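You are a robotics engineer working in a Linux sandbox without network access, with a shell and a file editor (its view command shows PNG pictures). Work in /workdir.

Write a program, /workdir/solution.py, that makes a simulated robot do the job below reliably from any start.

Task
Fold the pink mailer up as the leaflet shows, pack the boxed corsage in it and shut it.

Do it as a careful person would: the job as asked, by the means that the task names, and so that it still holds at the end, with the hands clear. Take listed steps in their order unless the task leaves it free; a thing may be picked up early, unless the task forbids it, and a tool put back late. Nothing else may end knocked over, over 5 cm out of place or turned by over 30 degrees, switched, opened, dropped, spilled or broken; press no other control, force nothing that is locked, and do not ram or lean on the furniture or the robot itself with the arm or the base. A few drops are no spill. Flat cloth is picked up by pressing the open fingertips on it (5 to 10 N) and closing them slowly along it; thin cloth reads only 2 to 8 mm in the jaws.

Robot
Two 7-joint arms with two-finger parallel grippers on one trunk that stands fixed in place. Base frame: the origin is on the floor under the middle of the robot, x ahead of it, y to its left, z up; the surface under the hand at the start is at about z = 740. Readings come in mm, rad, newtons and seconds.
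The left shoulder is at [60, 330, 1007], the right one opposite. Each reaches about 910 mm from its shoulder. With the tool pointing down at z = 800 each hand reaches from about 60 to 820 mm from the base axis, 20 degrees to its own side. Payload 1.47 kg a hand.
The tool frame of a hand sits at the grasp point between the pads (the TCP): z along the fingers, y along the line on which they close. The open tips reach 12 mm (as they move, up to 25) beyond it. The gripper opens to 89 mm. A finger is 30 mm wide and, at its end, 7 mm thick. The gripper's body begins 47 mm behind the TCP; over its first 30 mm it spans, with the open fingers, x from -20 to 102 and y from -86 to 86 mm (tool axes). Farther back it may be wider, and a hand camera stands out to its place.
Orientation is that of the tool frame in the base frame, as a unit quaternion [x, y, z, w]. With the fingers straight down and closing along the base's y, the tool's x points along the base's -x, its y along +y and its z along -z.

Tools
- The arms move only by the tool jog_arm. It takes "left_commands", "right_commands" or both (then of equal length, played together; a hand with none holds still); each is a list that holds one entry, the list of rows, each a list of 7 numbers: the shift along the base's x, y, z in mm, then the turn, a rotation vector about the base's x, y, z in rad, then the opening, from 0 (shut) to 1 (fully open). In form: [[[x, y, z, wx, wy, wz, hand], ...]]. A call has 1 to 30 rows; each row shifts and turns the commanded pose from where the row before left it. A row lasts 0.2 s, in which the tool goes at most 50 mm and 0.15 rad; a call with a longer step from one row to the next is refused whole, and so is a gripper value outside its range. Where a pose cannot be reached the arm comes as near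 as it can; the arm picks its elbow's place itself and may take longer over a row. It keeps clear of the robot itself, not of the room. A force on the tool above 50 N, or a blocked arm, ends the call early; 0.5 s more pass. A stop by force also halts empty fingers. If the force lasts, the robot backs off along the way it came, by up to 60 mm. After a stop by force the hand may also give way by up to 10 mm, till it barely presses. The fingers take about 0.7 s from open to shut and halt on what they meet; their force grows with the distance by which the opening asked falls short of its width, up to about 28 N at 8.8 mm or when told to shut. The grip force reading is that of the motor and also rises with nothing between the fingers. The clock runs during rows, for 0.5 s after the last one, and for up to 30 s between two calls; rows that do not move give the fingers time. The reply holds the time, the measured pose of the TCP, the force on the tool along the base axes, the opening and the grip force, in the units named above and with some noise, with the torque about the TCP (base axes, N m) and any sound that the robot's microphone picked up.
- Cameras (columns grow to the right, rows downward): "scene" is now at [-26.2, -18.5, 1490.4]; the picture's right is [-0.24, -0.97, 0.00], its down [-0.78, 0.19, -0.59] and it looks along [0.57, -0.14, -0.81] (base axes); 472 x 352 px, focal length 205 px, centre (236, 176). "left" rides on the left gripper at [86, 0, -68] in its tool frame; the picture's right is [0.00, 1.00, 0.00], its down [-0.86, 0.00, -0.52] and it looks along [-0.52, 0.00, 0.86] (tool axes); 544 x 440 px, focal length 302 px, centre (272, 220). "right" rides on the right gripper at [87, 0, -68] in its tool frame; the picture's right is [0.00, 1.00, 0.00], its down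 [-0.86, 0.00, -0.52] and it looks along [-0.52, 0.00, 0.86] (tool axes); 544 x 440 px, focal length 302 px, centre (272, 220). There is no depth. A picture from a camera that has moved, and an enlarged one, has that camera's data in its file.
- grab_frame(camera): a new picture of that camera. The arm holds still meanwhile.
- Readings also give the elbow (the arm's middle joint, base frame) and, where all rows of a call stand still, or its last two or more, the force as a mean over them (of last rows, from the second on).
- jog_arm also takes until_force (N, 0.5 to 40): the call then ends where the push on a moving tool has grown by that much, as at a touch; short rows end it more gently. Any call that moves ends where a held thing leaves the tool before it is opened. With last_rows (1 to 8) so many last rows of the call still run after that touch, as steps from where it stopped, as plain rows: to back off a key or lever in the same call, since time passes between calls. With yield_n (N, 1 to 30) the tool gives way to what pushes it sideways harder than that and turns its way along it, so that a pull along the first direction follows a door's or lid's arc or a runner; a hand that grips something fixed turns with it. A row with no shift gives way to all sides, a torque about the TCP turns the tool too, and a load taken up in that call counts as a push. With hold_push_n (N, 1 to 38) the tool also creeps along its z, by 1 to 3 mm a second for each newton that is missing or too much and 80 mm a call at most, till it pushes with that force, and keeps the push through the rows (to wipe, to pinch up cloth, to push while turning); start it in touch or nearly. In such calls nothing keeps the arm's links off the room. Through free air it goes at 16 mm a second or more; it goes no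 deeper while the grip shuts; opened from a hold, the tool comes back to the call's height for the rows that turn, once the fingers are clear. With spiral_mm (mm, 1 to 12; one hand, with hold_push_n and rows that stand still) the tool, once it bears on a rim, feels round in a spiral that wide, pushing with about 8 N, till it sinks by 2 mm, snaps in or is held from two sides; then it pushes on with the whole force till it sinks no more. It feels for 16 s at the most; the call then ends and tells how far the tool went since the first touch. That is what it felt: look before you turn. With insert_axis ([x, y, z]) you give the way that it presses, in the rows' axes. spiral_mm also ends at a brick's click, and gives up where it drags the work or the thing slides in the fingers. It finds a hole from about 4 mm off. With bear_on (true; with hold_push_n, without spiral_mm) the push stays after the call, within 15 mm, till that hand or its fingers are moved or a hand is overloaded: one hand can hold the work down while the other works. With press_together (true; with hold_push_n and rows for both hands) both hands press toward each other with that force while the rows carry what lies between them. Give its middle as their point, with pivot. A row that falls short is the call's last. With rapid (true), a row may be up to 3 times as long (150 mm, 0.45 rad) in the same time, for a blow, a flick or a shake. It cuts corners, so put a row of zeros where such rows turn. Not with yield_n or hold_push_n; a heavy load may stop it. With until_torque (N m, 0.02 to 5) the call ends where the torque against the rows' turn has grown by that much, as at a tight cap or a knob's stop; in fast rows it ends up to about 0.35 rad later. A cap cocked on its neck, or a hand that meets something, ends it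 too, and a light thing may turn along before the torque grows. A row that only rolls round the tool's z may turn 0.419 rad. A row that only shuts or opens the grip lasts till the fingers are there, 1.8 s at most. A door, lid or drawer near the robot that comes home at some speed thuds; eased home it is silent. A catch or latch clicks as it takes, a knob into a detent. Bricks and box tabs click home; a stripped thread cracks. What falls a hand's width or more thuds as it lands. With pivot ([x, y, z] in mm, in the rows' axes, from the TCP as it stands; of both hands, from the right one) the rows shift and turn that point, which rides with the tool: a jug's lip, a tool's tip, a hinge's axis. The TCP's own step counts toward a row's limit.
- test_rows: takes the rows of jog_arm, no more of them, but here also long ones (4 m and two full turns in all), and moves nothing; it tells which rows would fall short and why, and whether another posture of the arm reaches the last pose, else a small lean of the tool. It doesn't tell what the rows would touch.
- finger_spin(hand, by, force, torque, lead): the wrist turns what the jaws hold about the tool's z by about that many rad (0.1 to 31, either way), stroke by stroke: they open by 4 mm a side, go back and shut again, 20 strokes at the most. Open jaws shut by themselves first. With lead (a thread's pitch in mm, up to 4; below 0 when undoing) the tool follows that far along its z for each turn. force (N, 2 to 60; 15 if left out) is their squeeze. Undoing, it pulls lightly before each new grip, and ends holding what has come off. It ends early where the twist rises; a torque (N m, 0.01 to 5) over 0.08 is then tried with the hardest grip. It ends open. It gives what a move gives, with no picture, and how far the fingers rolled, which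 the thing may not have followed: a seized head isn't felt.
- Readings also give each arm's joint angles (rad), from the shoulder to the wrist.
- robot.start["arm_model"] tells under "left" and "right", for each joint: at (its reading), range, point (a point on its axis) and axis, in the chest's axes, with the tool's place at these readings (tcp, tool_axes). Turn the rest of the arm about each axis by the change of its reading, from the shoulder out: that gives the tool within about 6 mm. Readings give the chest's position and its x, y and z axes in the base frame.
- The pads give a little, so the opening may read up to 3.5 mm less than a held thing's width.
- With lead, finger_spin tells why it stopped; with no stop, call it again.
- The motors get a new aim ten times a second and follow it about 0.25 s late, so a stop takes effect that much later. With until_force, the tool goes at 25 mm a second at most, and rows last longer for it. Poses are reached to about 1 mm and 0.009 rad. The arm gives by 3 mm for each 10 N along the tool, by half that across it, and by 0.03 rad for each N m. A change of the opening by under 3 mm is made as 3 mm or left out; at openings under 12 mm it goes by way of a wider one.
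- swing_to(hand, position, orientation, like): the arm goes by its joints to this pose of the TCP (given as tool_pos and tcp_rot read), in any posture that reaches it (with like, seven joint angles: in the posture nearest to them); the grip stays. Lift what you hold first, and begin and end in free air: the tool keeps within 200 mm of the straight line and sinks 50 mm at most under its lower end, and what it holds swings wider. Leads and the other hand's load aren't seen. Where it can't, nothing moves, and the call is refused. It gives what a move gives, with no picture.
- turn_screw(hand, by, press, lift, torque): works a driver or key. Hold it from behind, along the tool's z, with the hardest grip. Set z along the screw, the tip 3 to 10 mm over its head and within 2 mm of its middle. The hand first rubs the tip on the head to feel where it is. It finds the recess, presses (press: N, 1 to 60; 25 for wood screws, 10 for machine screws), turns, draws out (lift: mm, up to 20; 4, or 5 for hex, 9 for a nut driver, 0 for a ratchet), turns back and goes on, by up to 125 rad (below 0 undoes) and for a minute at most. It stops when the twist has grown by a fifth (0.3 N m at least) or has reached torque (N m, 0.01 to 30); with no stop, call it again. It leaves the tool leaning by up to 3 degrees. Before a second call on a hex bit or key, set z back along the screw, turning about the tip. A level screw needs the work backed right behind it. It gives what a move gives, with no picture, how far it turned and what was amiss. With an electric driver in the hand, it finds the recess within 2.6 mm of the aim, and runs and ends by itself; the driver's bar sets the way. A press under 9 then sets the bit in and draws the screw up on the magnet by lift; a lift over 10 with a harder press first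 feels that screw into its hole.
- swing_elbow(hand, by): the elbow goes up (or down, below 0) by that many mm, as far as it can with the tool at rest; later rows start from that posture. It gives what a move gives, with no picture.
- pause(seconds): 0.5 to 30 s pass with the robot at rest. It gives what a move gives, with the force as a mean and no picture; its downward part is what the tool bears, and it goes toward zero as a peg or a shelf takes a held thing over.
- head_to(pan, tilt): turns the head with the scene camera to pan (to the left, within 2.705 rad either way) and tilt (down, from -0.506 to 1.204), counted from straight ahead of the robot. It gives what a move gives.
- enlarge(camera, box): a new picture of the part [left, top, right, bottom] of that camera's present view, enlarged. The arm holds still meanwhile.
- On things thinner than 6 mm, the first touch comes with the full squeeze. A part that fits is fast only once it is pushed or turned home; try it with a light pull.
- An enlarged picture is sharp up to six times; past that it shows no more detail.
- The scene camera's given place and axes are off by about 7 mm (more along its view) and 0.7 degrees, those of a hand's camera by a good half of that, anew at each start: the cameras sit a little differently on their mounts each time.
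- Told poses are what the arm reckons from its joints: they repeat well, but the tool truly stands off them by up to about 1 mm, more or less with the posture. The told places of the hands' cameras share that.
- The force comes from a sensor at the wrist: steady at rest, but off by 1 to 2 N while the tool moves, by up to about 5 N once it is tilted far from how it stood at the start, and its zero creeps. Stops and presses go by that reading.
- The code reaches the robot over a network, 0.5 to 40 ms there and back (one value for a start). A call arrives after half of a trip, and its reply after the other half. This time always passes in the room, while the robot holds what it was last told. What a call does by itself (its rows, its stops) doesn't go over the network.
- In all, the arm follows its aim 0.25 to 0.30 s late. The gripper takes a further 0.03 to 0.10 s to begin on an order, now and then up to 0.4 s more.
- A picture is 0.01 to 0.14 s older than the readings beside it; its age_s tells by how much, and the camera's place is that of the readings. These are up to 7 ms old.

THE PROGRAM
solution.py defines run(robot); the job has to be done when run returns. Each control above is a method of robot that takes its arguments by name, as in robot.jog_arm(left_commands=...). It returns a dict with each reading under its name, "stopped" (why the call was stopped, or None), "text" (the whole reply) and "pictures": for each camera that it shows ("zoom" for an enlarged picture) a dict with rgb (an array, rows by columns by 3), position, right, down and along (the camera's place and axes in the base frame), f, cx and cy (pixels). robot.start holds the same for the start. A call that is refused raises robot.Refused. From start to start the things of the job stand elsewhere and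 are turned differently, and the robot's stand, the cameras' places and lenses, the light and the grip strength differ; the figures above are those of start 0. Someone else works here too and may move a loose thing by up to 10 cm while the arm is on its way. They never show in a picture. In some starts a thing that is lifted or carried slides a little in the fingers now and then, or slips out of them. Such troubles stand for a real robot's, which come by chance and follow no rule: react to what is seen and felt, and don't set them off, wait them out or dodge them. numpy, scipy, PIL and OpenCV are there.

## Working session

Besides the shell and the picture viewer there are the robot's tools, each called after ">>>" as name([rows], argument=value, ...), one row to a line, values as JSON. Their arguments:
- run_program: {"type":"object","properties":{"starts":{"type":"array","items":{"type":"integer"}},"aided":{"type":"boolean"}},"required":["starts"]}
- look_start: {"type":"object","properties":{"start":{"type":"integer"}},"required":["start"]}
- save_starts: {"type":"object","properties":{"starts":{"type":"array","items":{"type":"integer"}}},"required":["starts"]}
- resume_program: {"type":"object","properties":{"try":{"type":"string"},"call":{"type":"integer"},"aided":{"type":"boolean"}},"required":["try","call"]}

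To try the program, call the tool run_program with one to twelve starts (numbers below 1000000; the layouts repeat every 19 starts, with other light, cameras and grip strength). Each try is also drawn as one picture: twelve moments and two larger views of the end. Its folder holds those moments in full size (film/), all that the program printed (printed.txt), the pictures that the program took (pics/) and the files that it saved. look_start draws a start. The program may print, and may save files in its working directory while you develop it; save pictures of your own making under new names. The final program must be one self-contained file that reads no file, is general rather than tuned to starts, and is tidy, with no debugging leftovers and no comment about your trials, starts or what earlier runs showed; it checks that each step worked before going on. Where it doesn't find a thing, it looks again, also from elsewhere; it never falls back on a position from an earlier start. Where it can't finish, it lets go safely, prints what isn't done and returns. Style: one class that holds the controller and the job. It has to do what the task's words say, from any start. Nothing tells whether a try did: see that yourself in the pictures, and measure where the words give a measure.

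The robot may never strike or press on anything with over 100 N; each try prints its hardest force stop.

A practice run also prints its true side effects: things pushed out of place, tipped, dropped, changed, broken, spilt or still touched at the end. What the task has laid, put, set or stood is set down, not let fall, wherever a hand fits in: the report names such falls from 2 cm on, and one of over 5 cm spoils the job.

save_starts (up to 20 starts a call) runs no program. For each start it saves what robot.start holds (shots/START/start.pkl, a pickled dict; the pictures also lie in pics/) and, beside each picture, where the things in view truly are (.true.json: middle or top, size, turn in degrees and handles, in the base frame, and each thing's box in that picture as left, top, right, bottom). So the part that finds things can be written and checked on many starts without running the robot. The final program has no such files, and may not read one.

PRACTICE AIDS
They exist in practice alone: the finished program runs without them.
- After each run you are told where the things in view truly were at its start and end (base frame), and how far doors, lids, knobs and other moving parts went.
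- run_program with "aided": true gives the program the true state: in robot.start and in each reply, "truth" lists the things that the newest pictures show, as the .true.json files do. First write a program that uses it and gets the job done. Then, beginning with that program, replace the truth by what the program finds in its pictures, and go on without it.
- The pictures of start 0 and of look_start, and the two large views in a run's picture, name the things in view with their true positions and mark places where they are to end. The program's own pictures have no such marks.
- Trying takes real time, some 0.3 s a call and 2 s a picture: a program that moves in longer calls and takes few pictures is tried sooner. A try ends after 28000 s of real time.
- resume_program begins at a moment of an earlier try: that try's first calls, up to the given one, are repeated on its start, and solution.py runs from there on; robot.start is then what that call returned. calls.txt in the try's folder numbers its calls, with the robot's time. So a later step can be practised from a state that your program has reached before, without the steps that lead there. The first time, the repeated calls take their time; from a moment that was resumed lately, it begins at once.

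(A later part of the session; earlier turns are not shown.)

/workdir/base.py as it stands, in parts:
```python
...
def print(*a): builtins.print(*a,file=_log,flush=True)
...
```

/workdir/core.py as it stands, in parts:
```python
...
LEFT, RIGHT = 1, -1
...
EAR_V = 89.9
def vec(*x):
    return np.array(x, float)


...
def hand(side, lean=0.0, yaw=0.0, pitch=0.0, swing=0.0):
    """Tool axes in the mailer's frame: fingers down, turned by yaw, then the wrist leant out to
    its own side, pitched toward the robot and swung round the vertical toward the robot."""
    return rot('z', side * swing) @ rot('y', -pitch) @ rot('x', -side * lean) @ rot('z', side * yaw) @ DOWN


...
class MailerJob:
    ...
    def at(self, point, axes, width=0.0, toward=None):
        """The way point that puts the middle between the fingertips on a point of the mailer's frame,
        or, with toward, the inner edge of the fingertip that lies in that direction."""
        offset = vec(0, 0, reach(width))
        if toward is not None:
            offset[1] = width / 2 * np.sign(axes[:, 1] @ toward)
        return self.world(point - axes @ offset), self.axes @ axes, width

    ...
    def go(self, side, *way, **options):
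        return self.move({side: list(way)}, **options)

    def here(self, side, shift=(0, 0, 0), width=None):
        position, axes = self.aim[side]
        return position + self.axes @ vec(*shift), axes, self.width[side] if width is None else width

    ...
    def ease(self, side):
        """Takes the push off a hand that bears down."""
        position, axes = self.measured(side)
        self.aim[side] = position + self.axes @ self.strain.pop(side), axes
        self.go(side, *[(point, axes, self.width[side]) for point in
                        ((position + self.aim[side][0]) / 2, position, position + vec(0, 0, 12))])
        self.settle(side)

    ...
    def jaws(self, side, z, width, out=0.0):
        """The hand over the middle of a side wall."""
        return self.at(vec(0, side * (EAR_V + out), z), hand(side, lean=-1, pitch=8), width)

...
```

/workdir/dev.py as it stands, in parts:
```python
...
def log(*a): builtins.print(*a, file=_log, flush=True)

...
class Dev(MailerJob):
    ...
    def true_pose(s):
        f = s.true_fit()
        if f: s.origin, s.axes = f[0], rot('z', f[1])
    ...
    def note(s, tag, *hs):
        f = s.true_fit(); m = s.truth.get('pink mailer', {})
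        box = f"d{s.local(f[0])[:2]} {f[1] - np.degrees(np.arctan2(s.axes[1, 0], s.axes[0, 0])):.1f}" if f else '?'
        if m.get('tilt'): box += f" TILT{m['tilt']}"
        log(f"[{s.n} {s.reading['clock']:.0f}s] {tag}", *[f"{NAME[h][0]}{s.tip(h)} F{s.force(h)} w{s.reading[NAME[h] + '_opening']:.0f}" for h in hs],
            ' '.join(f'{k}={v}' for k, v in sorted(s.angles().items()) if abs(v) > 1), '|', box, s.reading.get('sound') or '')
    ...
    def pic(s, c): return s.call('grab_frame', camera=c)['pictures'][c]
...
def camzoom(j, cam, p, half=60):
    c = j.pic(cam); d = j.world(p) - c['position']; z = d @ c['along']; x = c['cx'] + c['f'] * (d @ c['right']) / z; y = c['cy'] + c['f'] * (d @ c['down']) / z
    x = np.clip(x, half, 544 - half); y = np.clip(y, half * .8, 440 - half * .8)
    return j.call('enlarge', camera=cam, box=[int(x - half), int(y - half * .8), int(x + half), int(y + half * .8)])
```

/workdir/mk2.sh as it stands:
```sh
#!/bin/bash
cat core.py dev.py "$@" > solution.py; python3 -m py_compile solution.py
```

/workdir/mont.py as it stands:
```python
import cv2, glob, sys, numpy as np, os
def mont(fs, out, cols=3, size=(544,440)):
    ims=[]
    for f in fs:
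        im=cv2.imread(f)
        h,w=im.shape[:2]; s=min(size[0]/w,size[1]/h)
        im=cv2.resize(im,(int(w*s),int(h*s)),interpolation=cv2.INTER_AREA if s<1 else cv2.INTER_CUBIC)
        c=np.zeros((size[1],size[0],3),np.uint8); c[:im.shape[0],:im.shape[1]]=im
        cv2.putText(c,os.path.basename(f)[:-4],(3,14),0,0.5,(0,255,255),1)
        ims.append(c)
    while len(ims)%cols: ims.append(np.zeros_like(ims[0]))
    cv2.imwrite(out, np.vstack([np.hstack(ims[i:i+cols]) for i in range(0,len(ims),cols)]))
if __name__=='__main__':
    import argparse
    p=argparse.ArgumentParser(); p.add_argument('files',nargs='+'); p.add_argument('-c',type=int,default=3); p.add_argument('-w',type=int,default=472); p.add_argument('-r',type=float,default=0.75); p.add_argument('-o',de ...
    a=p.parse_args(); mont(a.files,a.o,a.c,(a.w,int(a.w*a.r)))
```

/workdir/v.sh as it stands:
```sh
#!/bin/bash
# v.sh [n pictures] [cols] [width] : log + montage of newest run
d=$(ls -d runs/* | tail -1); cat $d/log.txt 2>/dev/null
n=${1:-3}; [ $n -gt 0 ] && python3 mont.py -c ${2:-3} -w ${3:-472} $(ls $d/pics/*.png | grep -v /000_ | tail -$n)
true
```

View /workdir/pics/z.png

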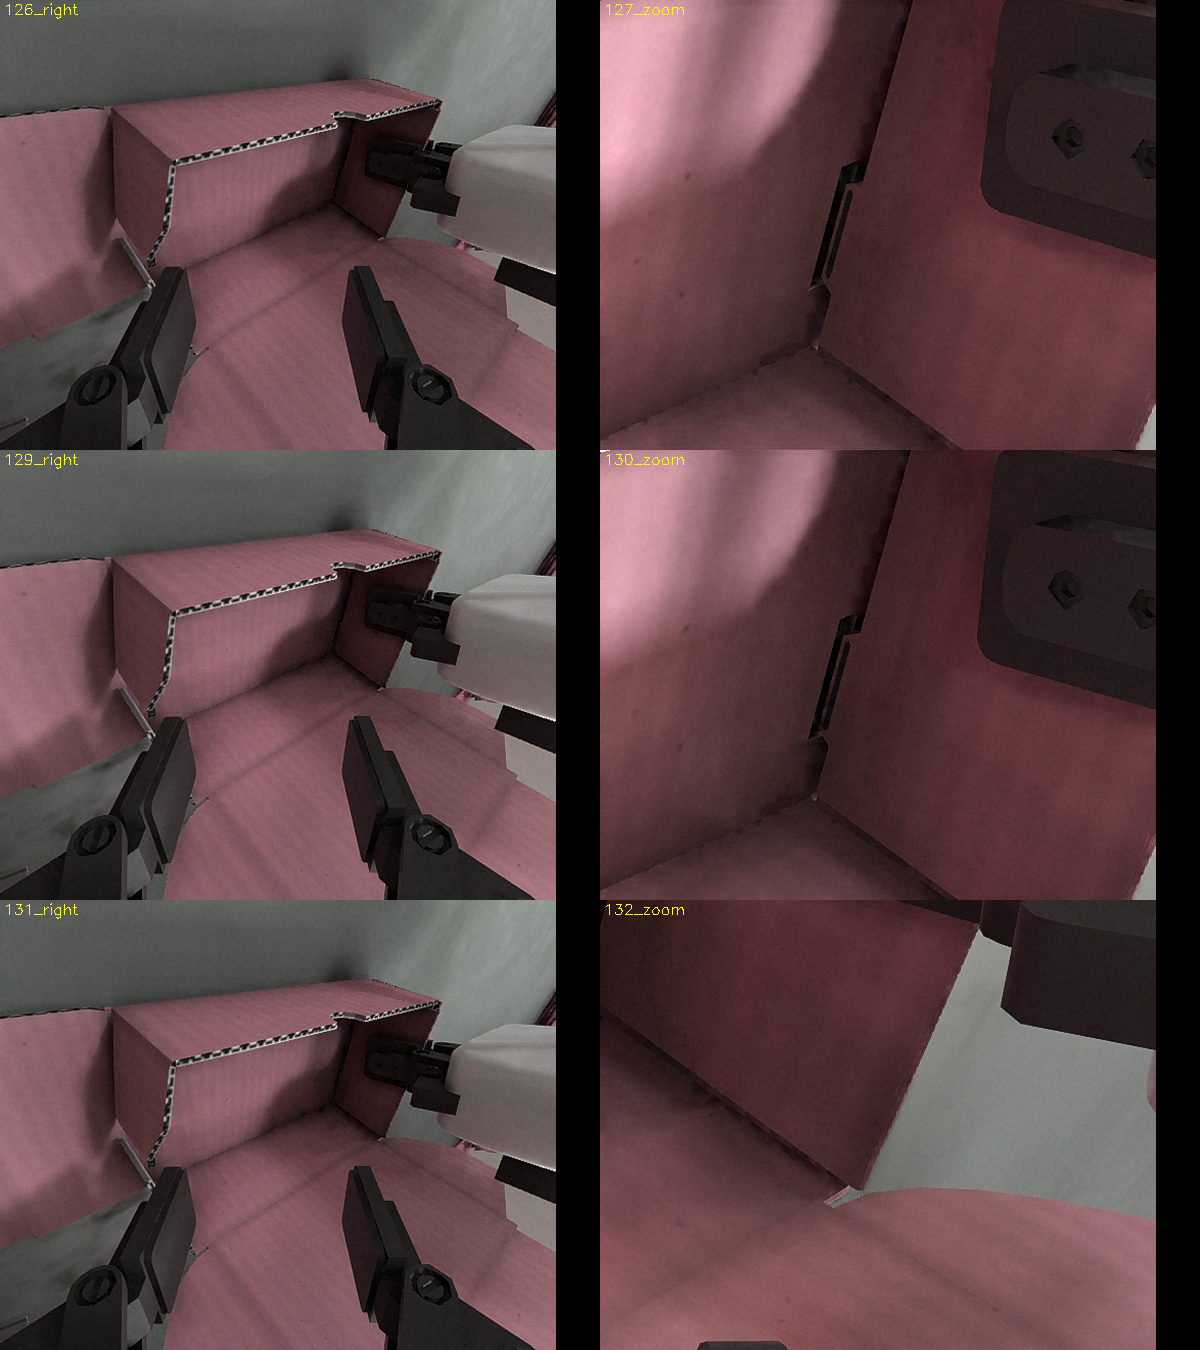

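```bash
cd /workdir; python3 -c "
import cv2,numpy as np
a=cv2.imread('runs/043_start3/pics/130_zoom.png'); b=cv2.imread('runs/043_start3/pics/132_zoom.png'); print(a.shape)
h,w=a.shape[:2]
c=a[int(h*.3):int(h*.85),int(w*.25):int(w*.65)]
c=cv2.resize(c,None,fx=3,fy=3,interpolation=cv2.INTER_CUBIC)
d=b[int(h*.3):int(h*.85),int(w*.25):int(w*.65)]
d=cv2.resize(d,None,fx=3,fy=3,interpolation=cv2.INTER_CUBIC)
o=np.hstack([c,d]); o=(255*(o/255.)**.55).astype('uint8')
cv2.imwrite('pics/z.png',o)
"; sed -n 12,60p runs/043_start3/log.txt | cut -c1-200 | grep -v "^right_\|^left_"
```

```text
(440, 544, 3)
left joints allow a turn about the tool's z of: [1.222, -6.109]
chest position: [-0.5, -0.1, 1007.0]
chest axes: [[1.0, 0.0, 0.0005], [0.0, 1.0, 0.0002], [-0.0005, -0.0002, 1.0]]
head pan, tilt: [0.113, 1.037]
pink mailer None [352.0, 101.0, 741.0] None
boxed corsage None [502.0, -124.0, 757.0] None
pink mailer inside None None None
pink mailer left inner wall 119.4 [356.0, 188.0, 775.0] [356.0, 188.0, 804.0]
pink mailer left wall top 60.2 [356.0, 191.0, 802.0] [356.0, 194.0, 800.0]
pink mailer right front ear 79.7 [315.0, 8.0, 770.0] [291.0, 14.0, 772.0]
pink mailer left outer wall 90.4 [356.0, 194.0, 771.0] [356.0, 194.0, 741.0]
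pink mailer left front ear 89.9 [324.0, 193.0, 770.0] [299.0, 194.0, 772.0]
pink mailer right back ear 77.7 [380.0, 5.0, 770.0] [405.0, 9.0, 772.0]
pink mailer right outer wall 0.2 [347.0, -22.0, 742.0] [348.0, 8.0, 742.0]
pink mailer right wall top 0.6 [345.0, -54.0, 742.0] [345.0, -51.0, 742.0]
pink mailer front wall 88.1 [295.0, 104.0, 771.0] [296.0, 104.0, 741.0]
pink mailer left lid wing -1.3 [411.0, 202.0, 856.0] [410.0, 181.0, 854.0]
pink mailer right inner wall 0.2 [342.0, -89.0, 754.0] [343.0, -60.0, 753.0]
pink mailer right lid wing 1.2 [401.0, -5.0, 856.0] [402.0, 17.0, 854.0]
pink mailer back wall 88.7 [409.0, 99.0, 771.0] [409.0, 99.0, 741.0]
pink mailer lid 5.3 [406.0, 99.0, 855.0] [410.0, 99.0, 800.0]
pink mailer tuck flap 1.3 [400.0, 99.0, 936.0] [402.0, 99.0, 910.0]
pink mailer left back ear 89.9 [388.0, 190.0, 770.0] [413.0, 188.0, 772.0]
```

View /workdir/pics/z.png

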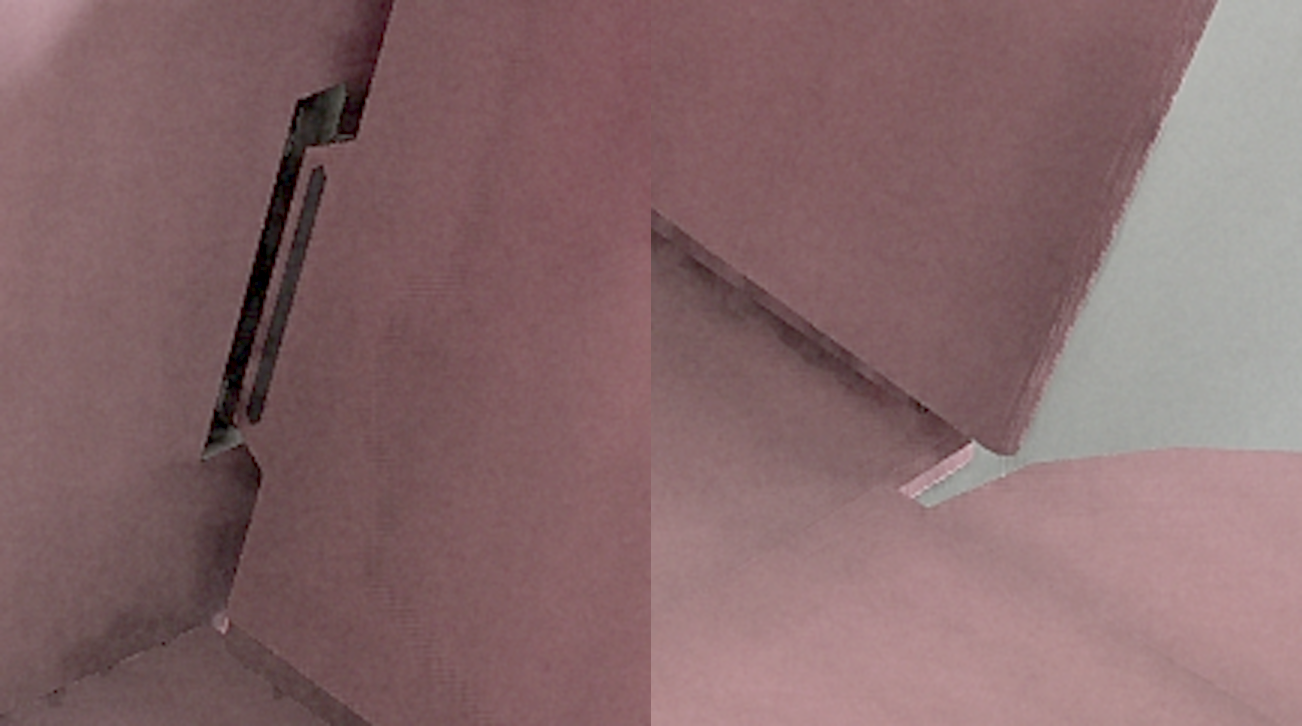

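```bash
cd /workdir; cut -c1-200 runs/040_start3/log.txt; tail -22 runs/040_start3/solution.py | cut -c1-250; ls runs/031_start3/pics/*.png | head -30; cat rect.py
```

```text
[85 164s] start l[-10.7 223.2 123.1] F[ 0.1 -0.3  0.2] w34 r[ -0.2 -91.3  22.2] F[0.7 0.5 1.8] w3 bw=74 fw=75 lfe=79 lid=7 liw=35 low=32 lwt=2 rbe=89 rfe=89 | d[0. 0.] 0.0 
[86 167s] upright l[ -8.  101.2  60.8] F[0.3 1.  0.2] w0 bw=74 fw=75 lbe=88 lfe=88 liw=35 low=85 lwt=3 rbe=91 rfe=91 | d[-0.2 -3. ] 0.2 
[87 170s] pressed r[  0.9 -91.3   4.6] F[-0.1 -0.5 27.2] w3 bw=92 fw=92 lbe=89 lfe=89 liw=35 llw=-2 low=86 lwt=3 rbe=90 rfe=90 | d[-0.5 -1.4] 0.6 
[89 171s] over l[-8.2 96.4 71.3] F[-0.2  4.  -2. ] w0 fw=92 lbe=90 lfe=90 liw=28 llw=-4 low=90 lwt=2 rbe=90 rfe=90 row=2 | d[0. 0.] 0.0 TILT1 
OFF 90 left [1.8 6.3 1.9] 0.013 [-1.2 15.6  3.8] 
[90 172s] press -6 65 l[-6.2 93.7 68.7] F[-1.2 15.6  3.8] w0 fw=92 lbe=91 lfe=90 liw=20 llw=-4 low=90 lwt=9 rbe=90 rfe=90 | d[ 1.1 -1.6] -0.6 TILT1 
OFF 91 left [4.2 9.2 3.4] 0.014 [-2.7 23.8 10.3] 
[91 172s] press -15 61 l[-3.8 87.7 66.2] F[-2.7 23.8 10.3] w0 fw=92 lbe=109 lfe=108 liw=20 llw=-3 low=91 lwt=22 rbe=91 rfe=91 | d[ 2.7 -5.6] -0.9 
OFF 92 left [ 4.5 10.3  8. ] 0.008 [-4.5 28.1 23.2] 
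[92 173s] press -17 56 l[-3.6 86.6 65.9] F[-4.5 28.1 23.2] w0 fw=92 lbe=114 lfe=114 liw=20 llw=-3 low=91 lwt=28 rbe=91 rfe=91 | d[ 3.  -6.4] -1.3 
OFF 94 left [ 4.8  8.4 11.9] 0.009 [-4.7 27.3 32.9] 
[94 174s] press -16 52 l[-3.2 85.8 65.8] F[-4.7 27.3 32.9] w0 fw=92 lbe=115 lfe=114 liw=20 llw=-3 low=91 lwt=40 rbe=91 rfe=91 | d[ 3.  -6.7] -1.2 
OFF 95 left [ 4.5  4.  15.7] 0.004 [-5.1 21.  39.9] 
[95 175s] press -12 48 l[-3.6 85.3 65.7] F[-5.1 21.  39.9] w0 fw=92 lbe=115 lfe=114 liw=18 llw=-3 low=91 lwt=53 rbe=91 rfe=91 | d[ 3.  -6.7] -1.2 
[97 182s] held l[-3.4 84.9 65.5] F[-3.6 20.  38.1] w0 bw=91 fw=92 lbe=109 lfe=109 liw=18 llw=-3 low=91 lwt=58 rbe=92 rfe=91 | d[ 3.2 -7.1] -1.2 
[98 184s] free l[-11.3 121.5  76.2] F[ 0.4 -0.8 -0.3] w50 bw=91 fw=92 lbe=90 lfe=90 liw=36 llw=-3 low=90 lwt=43 rbe=92 rfe=91 | d[ 3.  -6.9] -1.2 
[100 185s] upright l[-11.7  74.8  67.5] F[ 0.2 -0.3 -0.3] w50 fw=92 lbe=90 lfe=90 liw=36 llw=-3 low=90 lwt=42 rbe=92 rfe=91 | d[ 3.  -6.7] -1.2 
[102 186s] down l[-9.4 74.6 57.7] F[-0.2 -0.4  1.6] w43 fw=92 lbe=90 lfe=90 liw=55 llw=-3 low=89 lwt=45 rbe=92 rfe=91 | d[ 3.  -6.7] -1.2 
[103 187s] down l[-9.  76.1 48.6] F[-0.7 -2.8  2.6] w36 fw=92 lbe=90 lfe=90 liw=74 llw=-2 low=89 lwt=53 rbe=92 rfe=91 | d[ 3.  -6.7] -1.2 
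[104 188s] down l[-8.  80.5 34.7] F[-0.7 -1.9  2. ] w28 fw=92 lbe=90 lfe=90 liw=100 llw=-2 low=90 lwt=57 rbe=92 rfe=92 | d[ 3.  -6.7] -1.2 
[106 190s] down l[-8.5 84.  30.7] F[ 1.  -2.3  2. ] w20 bw=91 fw=92 lbe=90 lfe=90 liw=113 llw=-2 low=90 lwt=57 rbe=92 rfe=92 | d[ 3.  -6.7] -1.2 
[107 190s] down l[-8.6 85.8 28.2] F[ 0.  -5.2  3.5] w15 bw=91 fw=92 lbe=90 lfe=90 liw=121 llw=-2 low=90 lwt=58 rbe=92 rfe=92 | d[ 2.8 -6.3] -1.0 
STOP 108 stopped in row 2 (right hand): the force on the tool passed its limit at 50 N (the readings are from after the stop); th
    left elbow [ 147.2  542.  1196.1] q [ 99. -51. -81. 162. -83.  54. -97.]
    right elbow [  55.1 -176.1 1261.9] q [ -72.  -24.  128.  138.   28.   26. -144.]
TROUBLE stop
[108 191s] end l[-9.6 84.9 27.4] F[-0.6 -0.4  2.7] w9 r[  2.  -93.5   4.9] F[0.8 0.3 0.6] w3 bw=91 fw=92 lbe=90 lfe=90 liw=120 llw=-2 low=90 lwt=59 rbe=91 rfe=91 | d[ 2.3 -4.6] -0.6 
    j.pic('left'); j.true_pose(); j.note('start',LEFT,RIGHT)
    s=LEFT
    def F(x,z,lean=35): return j.finger(s,x,z,lean,0,1)
    def L(x,z): return F(x+7*cos(35),z-7*sin(35))
    j.go(s,F(120,90),L(*polar(22,80)),*[L(*polar(a,r)) for a,r in ((25,62),(40,61),(55,61),(70,61),(80,61),(88,61))]); j.note('upright',s)
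    j.bear(-s,28,vec(-2,-s*6,0),14); j.pic('left'); j.true_pose()
    j.go(s,L(2,69.5),F(1.8,69.5)); j.note('over',s)
    for x,z,lean in ((-6,65,35),(-15,61,33),(-17,56,26),(-16,52,17),(-12,48,6)):
        j.go(s,F(x,z,lean)); j.note(f'press {x} {z}',s)
        if z in (56,48): j.pic('left')
    j.wait(6); j.note('held',s)
    def O(x,z,lean,w): return j.finger(s,x,z,lean,w,1)
    j.go(s,F(-6,66,10),F(0,85,20),O(50,80,35,50),O(50,60,35,50)); j.note('free',s); j.pic('left')
    j.go(s,O(48,36,35,50),*[O(*polar(a,50),35,50) for a in (50,62,75,87)]); j.note('upright',s); j.pic('left')
    for z,lean,w in ((48,20,42),(42,10,36),(32,0,28),(28,0,20),(25,0,14)):
        j.go(s,*[O(2,z,lean,w)]*2); j.note('down',s)
        if z==32: j.pic('left')
    j.go(s,*[j.at(vec(-8,s*EAR_V,24),hand(s,pitch=12),0)]*4); j.note('pinched',s)
    P=dict(insert_axis=[0,0,-1],bear_on=True)
    j.go(s,*[j.here(s,(-3,3,0))]*5,hold_push_n=30,**P); j.note('push 30',s)
    j.pic('left')
    j.strain[s]=vec(-3,3,-11); j.ease(s); j.go(s,j.here(s,width=30),j.here(s,width=30)); j.note('opened',LEFT); j.pic('left')
runs/031_start3/pics/096_left.png
runs/031_start3/pics/097_left.png
runs/031_start3/pics/101_left.png
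runs/031_start3/pics/111_left.png
runs/031_start3/pics/119_left.png
runs/031_start3/pics/120_right.png
runs/031_start3/pics/122_left.png
import json, cv2, numpy as np, pickle, sys
def load(f):
    c=json.load(open(f[:-4]+'.json')); c={k:np.array(v) for k,v in c.items()}; c['rgb']=cv2.imread(f)[:,:,::-1]; return c
def proj(c,P):
    d=P-c['position']; z=d@c['along']
    return np.stack([c['cx']+c['f']*(d@c['right'])/z, c['cy']+c['f']*(d@c['down'])/z],-1)
if __name__=='__main__':
    x,y,a=pickle.load(open('poses.pkl','rb'))[7]
    S=3.2
    us=np.arange(290,-130,-1/S); vs=np.arange(230,-230,-1/S)
    V,U=np.meshgrid(vs,us)
    P=np.stack([x+U*np.cos(a)-V*np.sin(a),y+U*np.sin(a)+V*np.cos(a),0*U+743],-1)
    c=load('runs/003_start7/pics/008_zoom.png')
    m=proj(c,P).astype(np.float32)
    im=cv2.remap(np.ascontiguousarray(c['rgb'][:,:,::-1]),m[...,0]-.5,m[...,1]-.5,cv2.INTER_CUBIC)
    for u in range(-120,290,20):
        r=int((290-u)*S); cv2.line(im,(0,r),(im.shape[1],r),(255,255,0) if u%100==0 else (90,90,60),1); cv2.putText(im,str(u),(0,r),0,.45,(0,255,255))
    for v in range(-220,230,20):
        r=int((230-v)*S); cv2.line(im,(r,0),(r,im.shape[0]),(255,255,0) if v%100==0 else (90,90,60),1); cv2.putText(im,str(v),(r,12),0,.45,(0,255,255))
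    cv2.imwrite('pics/z.png',im)
```

```bash
cd /workdir
cat > t3.py <<'EOF'
START=93
def main(j):
    j.width[RIGHT]=30; j.width[LEFT]=0
    j.pic('left'); j.true_pose(); j.note('start',LEFT,RIGHT)
    s=LEFT
    def J(u,z,w,p,v=0): return j.at(vec(u,s*(EAR_V+v),z),hand(s,pitch=p),w)
    j.go(RIGHT,j.at(vec(-10,-70,90),hand(RIGHT,40,pitch=10),60))
    j.go(s,*[J(-8,29,20,12)]*3,J(8,32,20,24),J(26,32,20,36),J(26,32,20,36)); j.pic('right'); j.true_pose(); j.note('pitched',s)
    j.go(s,J(26,29,20,36),J(26,29,14,36),J(26,29,14,36)); j.pic('right'); j.true_pose(); j.note('loose',s)
    P=dict(insert_axis=[0,0,-1],bear_on=True)
    for f in (10,20,30):
        j.go(s,*[j.here(s,(-1,1,0))]*6,hold_push_n=f,**P); j.note(f'push {f}',s)
    camzoom(j,'right',(-20,90,62),60); camzoom(j,'right',(28,86,8),50); j.note('view',LEFT)
    log(j.reading['text'])
EOF
./mk2.sh t3.py
```

```text
(no output)
```

>>> resume_program(try="043_start3", call=93, aided=true)

```text
start 3: the program ran to its end; ended at 191 s after 13 calls; force stops 0; side effects: mailer front is still touched; mailer left side is still touched; mailer left roll is still touched; mailer left inner is still touched; picture: runs/044_start3/film.png
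truly, at the start (base frame, mm): pink mailer middle [344.0, 89.0, 741.0], turned -97.0 degrees; boxed corsage middle [502.0, -124.0, 757.0], turned 157.0 degrees; pink mailer inside top [348.0, 88.0, 743.0], turned -97.0 degrees; pink mailer right back ear middle [413.0, -36.0, 741.0], turned to 0.0 degrees (shut 90.0, open 0.0); pink mailer right lid wing middle [501.0, -35.0, 741.0], turned to 0.0 degrees (shut 90.0, open 0.0); pink mailer right inner wall middle [320.0, -98.0, 741.0], turned to 0.0 degrees (shut 90.0, open 0.0); pink mailer right wall top middle [324.0, -66.0, 741.0], turned to 0.0 degrees (shut 90.0, open 0.0); pink mailer right outer wall middle [328.0, -33.0, 741.0], turned to -0.0 degrees (shut 90.0, open 0.0); pink mailer left inner wall middle [367.0, 275.0, 741.0], turned to 0.0 degrees (shut 90.0, open 0.0); pink mailer left wall top middle [363.0, 243.0, 741.0], turned to 0.0 degrees (shut 90.0, open 0.0); pink mailer left outer wall middle [359.0, 211.0, 741.0], turned to -0.0 degrees (shut 90.0, open 0.0); pink mailer left back ear middle [442.0, 192.0, 741.0], turned to 0.0 degrees (shut 90.0, open 0.0); pink mailer left front ear middle [274.0, 213.0, 741.0], turned to -0.0 degrees (shut 90.0, open 0.0); pink mailer lid middle [513.0, 67.0, 741.0], turned to -0.0 degrees (shut 90.0, open 0.0); pink mailer back wall middle [429.0, 78.0, 741.0], turned to -0.0 degrees (shut 90.0, open 0.0); pink mailer left lid wing middle [527.0, 170.0, 741.0], turned to 0.0 degrees (shut 90.0, open 0.0)
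truly, at the end (base frame, mm): pink mailer middle [390.0, 108.0, 742.0], turned -99.0 degrees; boxed corsage middle [502.0, -124.0, 757.0], turned 157.0 degrees; pink mailer inside top [394.0, 107.0, 743.0], turned -99.0 degrees; pink mailer left inner wall middle [404.0, 191.0, 776.0], turned to 121.7 degrees (shut 90.0, open 0.0); pink mailer left outer wall middle [405.0, 200.0, 771.0], turned to 90.3 degrees (shut 90.0, open 0.0); pink mailer left front ear middle [370.0, 203.0, 772.0], turned to 89.9 degrees (shut 90.0, open 0.0); pink mailer left wall top middle [405.0, 197.0, 803.0], turned to 51.7 degrees (shut 90.0, open 0.0); pink mailer left back ear middle [439.0, 191.0, 772.0], turned to 89.9 degrees (shut 90.0, open 0.0); pink mailer right front ear middle [340.0, 21.0, 772.0], turned to 79.4 degrees (shut 90.0, open 0.0); pink mailer front wall middle [331.0, 118.0, 771.0], turned to 83.7 degrees (shut 90.0, open 0.0); pink mailer right lid wing middle [435.0, -4.0, 856.0], turned to 1.2 degrees (shut 90.0, open 0.0); pink mailer right back ear middle [409.0, 8.0, 772.0], turned to 77.4 degrees (shut 90.0, open 0.0); pink mailer left lid wing middle [470.0, 200.0, 856.0], turned to -1.3 degrees (shut 90.0, open 0.0); pink mailer back wall middle [449.0, 98.0, 771.0], turned to 83.6 degrees (shut 90.0, open 0.0); pink mailer right outer wall middle [370.0, -13.0, 742.0], turned to 0.1 degrees (shut 90.0, open 0.0); pink mailer right wall top middle [364.0, -46.0, 742.0], turned to 0.6 degrees (shut 90.0, open 0.0)
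truly, parts that move: pink mailer right back ear turns from 90 (shut) to 0 (open) degrees: 0 at the start, 0 to 89.7 on the way, 77.4 at the end; pink mailer right lid wing turns from 90 (shut) to 0 (open) degrees: 0 at the start, 0 to 1.2 on the way, 1.2 at the end; pink mailer right inner wall turns from 90 (shut) to 0 (open) degrees: 0 at the start, 0 to 0.6 on the way, 0.6 at the end; pink mailer right wall top turns from 90 (shut) to 0 (open) degrees: 0 at the start, 0 to 0.6 on the way, 0.6 at the end; pink mailer right outer wall turns from 90 (shut) to 0 (open) degrees: -0 at the start, -0 to 0.3 on the way, 0.1 at the end; pink mailer left inner wall turns from 90 (shut) to 0 (open) degrees: 0 at the start, 0 to 135.8 on the way, 121.7 at the end; pink mailer left wall top turns from 90 (shut) to 0 (open) degrees: 0 at the start, 0 to 57.8 on the way, 51.7 at the end; pink mailer left outer wall turns from 90 (shut) to 0 (open) degrees: -0 at the start, -0 to 90.6 on the way, 90.3 at the end
```

```bash
cd /workdir; ./v.sh 4 2 600 | cut -c1-260 | head -16
```

```text
[94 180s] start l[-6.9 88.8 28.9] F[ 0.3 -0.3  0.6] w11 r[ -1.  -93.3  84.6] F[0.4 0.1 0. ] w30 bw=89 fw=88 lfe=90 lid=5 liw=126 low=91 lwt=50 rbe=78 rfe=80 | d[0. 0.] 0.0 
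[97 184s] pitched l[ 0.7 85.5 31.9] F[ 0.  -0.3  1.8] w20 bw=84 fw=84 lbe=90 lfe=90 liw=123 low=90 lwt=41 rbe=78 rfe=80 | d[0. 0.] 0.0 
[99 186s] loose l[ 3.1 86.6 28.8] F[-0.2 -0.4  0.9] w15 bw=84 fw=84 lfe=90 lid=6 liw=124 low=90 lwt=47 rbe=78 rfe=80 | d[0. 0.] 0.0 
STOP 100 stopped in row 5 (left hand): the held thing left the tool; the commanded pose is now the measured one
[100 188s] push 10 l[ 2.7 88.3 24.3] F[-0.1 -0.4  0.9] w14 bw=84 fw=84 lfe=90 lid=6 liw=123 low=90 lwt=50 rbe=77 rfe=80 | d[-0.2  1. ] 0.0 
[101 189s] push 20 l[ 1.8 89.5 17. ] F[-2.8  1.6 14.5] w15 bw=84 fw=84 lfe=90 lid=6 liw=122 low=90 lwt=51 rbe=77 rfe=79 | d[-0.3  2. ] 0.0 
[102 191s] push 30 l[ 1.6 89.  16.5] F[-6.3  2.4 30.9] w15 bw=84 fw=84 lfe=90 lid=6 liw=122 low=90 lwt=52 rbe=77 rfe=79 | d[-0.3  2. ] 0.0 
[106 191s] view l[ 1.6 89.  16.5] F[-6.3  2.4 30.9] w15 bw=84 fw=84 lbe=90 lfe=90 liw=122 low=90 lwt=52 rbe=77 rfe=79 | d[-0.3  2. ] 0.0 
clock: 191.0
left_tool_pos: [391.9, 195.7, 777.1]
left_tcp_rot: [0.056, 0.954, -0.027, 0.295]
left_contact_force: [-5.8, 3.4, 30.9]
left_mean force: [-6.39, 3.39, 30.73]
left_still pressing with: 30
left_wrist_torque: [0.3, 1.12, -0.05]
left_opening: 14.7
```

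View /workdir/pics/z.png

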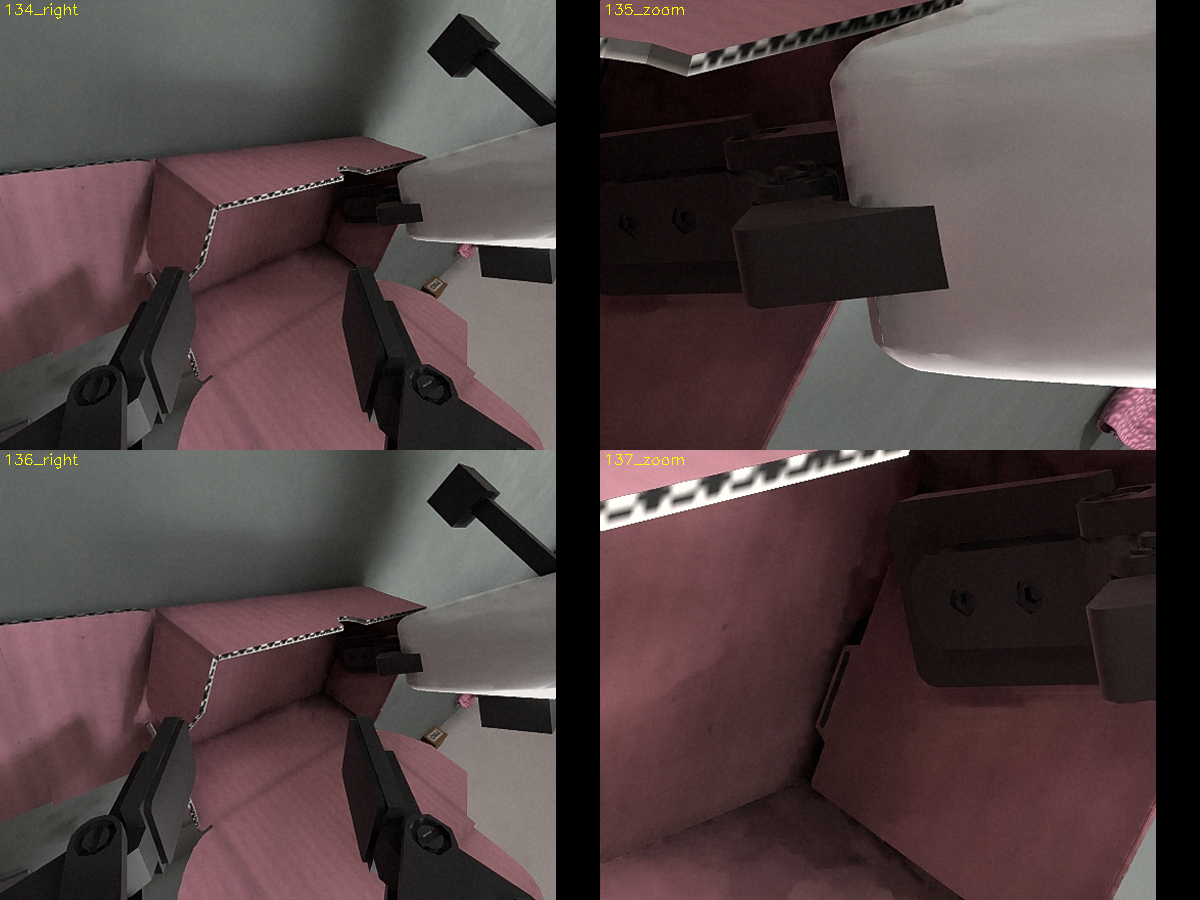

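```bash
cd /workdir; cat > t3.py <<'EOF'
START=89
def main(j):
    j.width[RIGHT]=0; j.width[LEFT]=34; j.strain[RIGHT]=vec(-2,-6,-10.6)
    j.pic('left'); j.true_pose(); j.note('start',LEFT,RIGHT)
    s=LEFT
    def J(u,z,w,p,v=0): return j.at(vec(u,s*(EAR_V+v),z),hand(s,pitch=p),w)
    j.go(s,J(8,31,34,24,-12),J(28,31,34,36,-12)); j.note('pitched',s)
    j.ease(RIGHT); j.go(RIGHT,j.here(RIGHT,(0,0,0),30),j.here(RIGHT,(0,0,0),30),j.here(RIGHT,(0,0,70),30))
    j.go(s,J(28,31,28,36,-8),J(28,31,20,36,-4),J(28,31,14,36,-2),*[J(28,31,0,36)]*8); j.note('pinched',s)
    j.go(RIGHT,j.at(vec(-10,-70,90),hand(RIGHT,40,pitch=10),60))
    j.pic('right'); j.true_pose(); j.note('view',s)
    j.go(s,*[j.here(s,width=14)]*3); j.note('loose',s)
    P=dict(insert_axis=[0,0,-1],bear_on=True)
    for f in (10,10,20,30):
        j.go(s,*[j.here(s,(-1,0,0))]*6,hold_push_n=f,**P); j.pic('right'); j.note(f'push {f}',s)
    camzoom(j,'right',(-20,90,62),60); camzoom(j,'right',(28,86,8),50); j.note('view',LEFT)
    log(j.reading['text'])
EOF
./mk2.sh t3.py
```

```text
(no output)
```

>>> resume_program(try="031_start3", call=89, aided=true)

```text
start 3: the program ran to its end; ended at 190 s after 20 calls; force stops 0; side effects: mailer left side is still touched; mailer left roll is still touched; mailer left inner is still touched; picture: runs/045_start3/film.png
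truly, at the start (base frame, mm): pink mailer middle [344.0, 89.0, 741.0], turned -97.0 degrees; boxed corsage middle [502.0, -124.0, 757.0], turned 157.0 degrees; pink mailer inside top [348.0, 88.0, 743.0], turned -97.0 degrees; pink mailer right back ear middle [413.0, -36.0, 741.0], turned to 0.0 degrees (shut 90.0, open 0.0); pink mailer right lid wing middle [501.0, -35.0, 741.0], turned to 0.0 degrees (shut 90.0, open 0.0); pink mailer right inner wall middle [320.0, -98.0, 741.0], turned to 0.0 degrees (shut 90.0, open 0.0); pink mailer right wall top middle [324.0, -66.0, 741.0], turned to 0.0 degrees (shut 90.0, open 0.0); pink mailer right outer wall middle [328.0, -33.0, 741.0], turned to -0.0 degrees (shut 90.0, open 0.0); pink mailer left inner wall middle [367.0, 275.0, 741.0], turned to 0.0 degrees (shut 90.0, open 0.0); pink mailer left wall top middle [363.0, 243.0, 741.0], turned to 0.0 degrees (shut 90.0, open 0.0); pink mailer left outer wall middle [359.0, 211.0, 741.0], turned to -0.0 degrees (shut 90.0, open 0.0); pink mailer left back ear middle [442.0, 192.0, 741.0], turned to 0.0 degrees (shut 90.0, open 0.0); pink mailer left front ear middle [274.0, 213.0, 741.0], turned to -0.0 degrees (shut 90.0, open 0.0); pink mailer lid middle [513.0, 67.0, 741.0], turned to -0.0 degrees (shut 90.0, open 0.0); pink mailer back wall middle [429.0, 78.0, 741.0], turned to -0.0 degrees (shut 90.0, open 0.0); pink mailer left lid wing middle [527.0, 170.0, 741.0], turned to 0.0 degrees (shut 90.0, open 0.0)
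truly, at the end (base frame, mm): pink mailer middle [351.0, 104.0, 741.0], turned -93.0 degrees; boxed corsage middle [502.0, -124.0, 757.0], turned 157.0 degrees; pink mailer inside top [355.0, 104.0, 743.0], turned -93.0 degrees; pink mailer left inner wall middle [355.0, 187.0, 774.0], turned to 101.2 degrees (shut 90.0, open 0.0); pink mailer left outer wall middle [356.0, 197.0, 771.0], turned to 90.0 degrees (shut 90.0, open 0.0); pink mailer left back ear middle [391.0, 192.0, 773.0], turned to 89.6 degrees (shut 90.0, open 0.0); pink mailer left wall top middle [355.0, 194.0, 802.0], turned to 71.4 degrees (shut 90.0, open 0.0); pink mailer left front ear middle [320.0, 196.0, 773.0], turned to 89.6 degrees (shut 90.0, open 0.0); pink mailer right front ear middle [310.0, 12.0, 773.0], turned to 79.7 degrees (shut 90.0, open 0.0); pink mailer right lid wing middle [411.0, -3.0, 856.0], turned to 1.2 degrees (shut 90.0, open 0.0); pink mailer right back ear middle [382.0, 7.0, 773.0], turned to 77.6 degrees (shut 90.0, open 0.0); pink mailer left lid wing middle [423.0, 204.0, 856.0], turned to -1.3 degrees (shut 90.0, open 0.0); pink mailer back wall middle [411.0, 101.0, 771.0], turned to 82.6 degrees (shut 90.0, open 0.0); pink mailer right outer wall middle [344.0, -19.0, 742.0], turned to -0.0 degrees (shut 90.0, open 0.0); pink mailer front wall middle [291.0, 107.0, 770.0], turned to 82.6 degrees (shut 90.0, open 0.0); pink mailer lid middle [417.0, 101.0, 855.0], turned to 5.1 degrees (shut 90.0, open 0.0)
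truly, parts that move: pink mailer right back ear turns from 90 (shut) to 0 (open) degrees: 0 at the start, 0 to 89.7 on the way, 77.6 at the end; pink mailer right lid wing turns from 90 (shut) to 0 (open) degrees: 0 at the start, 0 to 1.2 on the way, 1.2 at the end; pink mailer right inner wall turns from 90 (shut) to 0 (open) degrees: 0 at the start, 0 to 0.2 on the way, 0.2 at the end; pink mailer right wall top turns from 90 (shut) to 0 (open) degrees: 0 at the start, 0 to 0.3 on the way, 0.2 at the end; pink mailer right outer wall turns from 90 (shut) to 0 (open) degrees: -0 at the start, -0 to -0 on the way, -0 at the end; pink mailer left inner wall turns from 90 (shut) to 0 (open) degrees: 0 at the start, 0 to 140.6 on the way, 101.2 at the end; pink mailer left wall top turns from 90 (shut) to 0 (open) degrees: 0 at the start, 0 to 71.4 on the way, 71.4 at the end; pink mailer left outer wall turns from 90 (shut) to 0 (open) degrees: -0 at the start, -0 to 90.5 on the way, 90 at the end
```

```bash
cd /workdir; ./v.sh 4 2 600 | cut -c1-260 | head -20
```

```text
[90 172s] start l[-7.7 77.7 30.5] F[ 0.1 -0.8  1.7] w34 r[ -0.  -90.3   5. ] F[-0.9  3.1 27.2] w3 bw=91 fw=92 lfe=90 lid=4 liw=132 llw=-5 low=90 lwt=11 rbe=90 rfe=90 | d[0. 0.] 0.0 
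[91 173s] pitched l[29.1 78.3 30.9] F[-1.3 -1.5  1.6] w34 bw=91 fw=92 lfe=90 lid=4 liw=138 llw=-5 low=90 lwt=9 rbe=90 rfe=90 | d[0. 0.] 0.0 
[94 179s] pinched l[29.3 90.4 30. ] F[-0.3 -0.1  1.3] w9 bw=86 fw=86 lfe=90 lid=5 liw=123 low=90 lwt=56 rbe=78 rfe=80 | d[-0.  1.] 0.0 
[96 181s] view l[29.4 89.5 30. ] F[-0.2 -0.   0.9] w9 bw=86 fw=86 lbe=90 lfe=90 lid=5 liw=121 low=90 lwt=58 rbe=78 rfe=80 | d[0. 0.] -0.0 
[97 183s] loose l[29.6 89.4 30. ] F[ 0.1 -0.7  1.5] w14 bw=86 fw=86 lbe=90 lfe=90 lid=5 liw=122 low=90 lwt=49 rbe=78 rfe=80 | d[0.1 2.8] -0.0 
[99 184s] push 10 l[28.2 89.6 24.3] F[-2.9  1.1 11.4] w15 bw=84 fw=84 lbe=90 lfe=90 lid=5 liw=121 low=90 lwt=51 rbe=78 rfe=80 | d[-0.3  3.2] -0.2 
[101 186s] push 10 l[28.2 89.5 24.1] F[0.5 0.4 6.6] w15 bw=84 fw=84 lbe=90 lfe=90 lid=5 liw=121 low=90 lwt=52 rbe=78 rfe=80 | d[-0.5  3. ] -0.2 
[103 188s] push 20 l[28.1 88.9 21.8] F[-2.1  3.5 21.8] w15 bw=82 fw=82 lbe=90 lfe=90 lid=5 liw=107 low=90 lwt=66 rbe=78 rfe=80 | d[-0.9  2.8] -0.5 
[105 190s] push 30 l[27.6 88.3 20.7] F[-3.7  4.2 31.4] w16 bw=82 fw=83 lbe=90 lfe=90 lid=5 liw=102 low=90 lwt=71 rbe=78 rfe=80 | d[-1.1  2.4] -0.6 
[109 190s] view l[27.6 88.3 20.7] F[-3.7  4.2 31.4] w16 bw=83 fw=83 lbe=90 lfe=90 lid=5 liw=101 low=90 lwt=71 rbe=78 rfe=80 | d[-1.1  2.4] -0.6 
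clock: 189.9
left_tool_pos: [368.9, 189.2, 781.2]
left_tcp_rot: [0.02, 0.954, -0.005, 0.299]
left_contact_force: [-3.5, 4.4, 31.4]
left_mean force: [-2.6, 4.3, 30.57]
left_still pressing with: 30
left_wrist_torque: [0.36, 1.23, 0.09]
left_opening: 15.7
left_grip_force: 4.2
left_joint angles: [1.316, -0.119, -0.93, 2.817, -2.169, 0.339, -0.709]
```

View /workdir/pics/z.png

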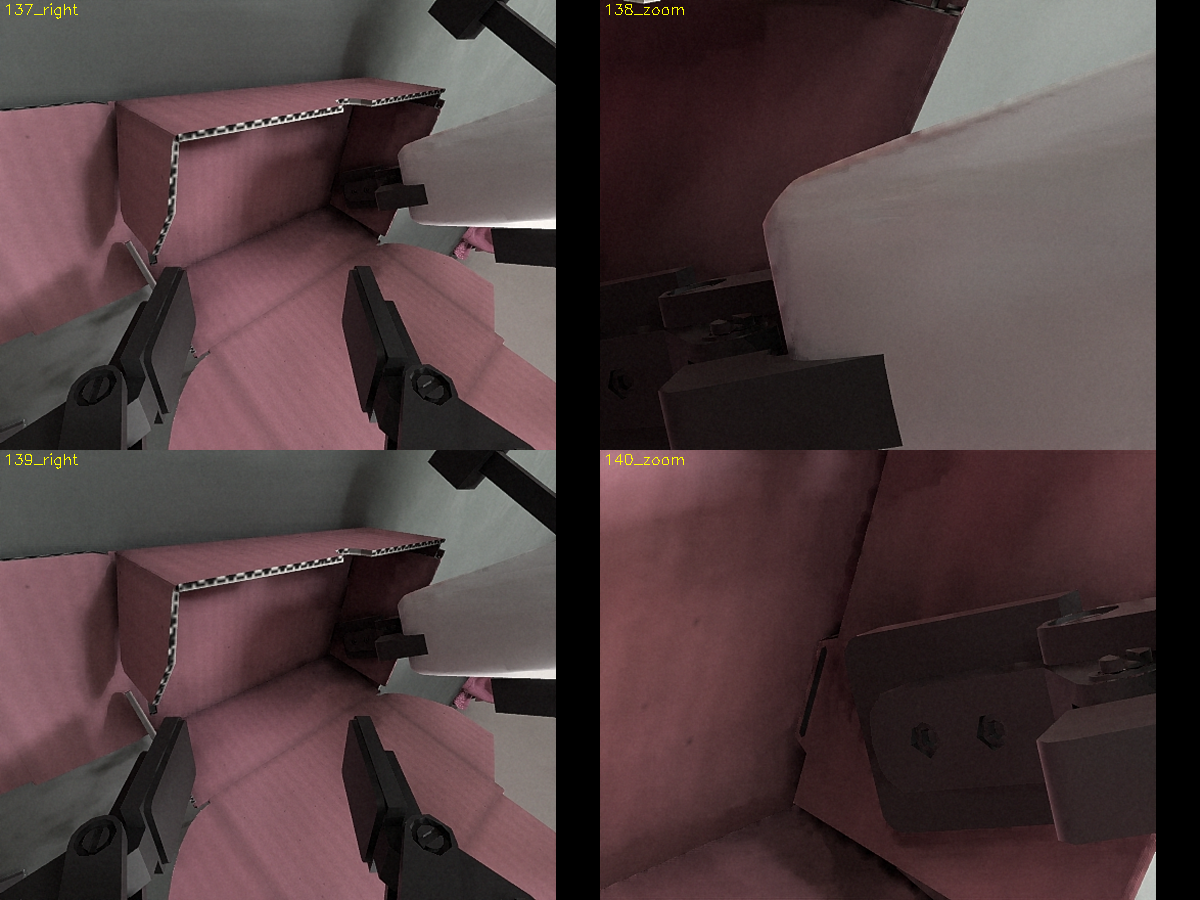

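```bash
cd /workdir; cat > t3.py <<'EOF'
START=109
def main(j):
    j.width[RIGHT]=60; j.width[LEFT]=14
    j.pic('right'); j.true_pose(); j.note('start',LEFT,RIGHT)
    s=LEFT
    P=dict(insert_axis=[0,0,-1],bear_on=True)
    for f in (30,30):
        j.go(s,*[j.here(s,(0,0,0),0)]*6,hold_push_n=f,**P); j.pic('right'); j.note(f'push {f}',s); log([l for l in j.reading['text'].split('\n') if 'sound' in l or 'hear' in l])
    camzoom(j,'right',(28,86,8),50); j.note('view',LEFT)
    j.strain[s]=vec(-3,0,-11); j.ease(s); j.note('eased',s); j.go(s,*[j.here(s,width=30)]*3,j.here(s,(0,0,50),width=30)); j.pic('right'); j.note('opened',LEFT)
    camzoom(j,'right',(28,86,8),50)
EOF
./mk2.sh t3.py
```

```text
(no output)
```

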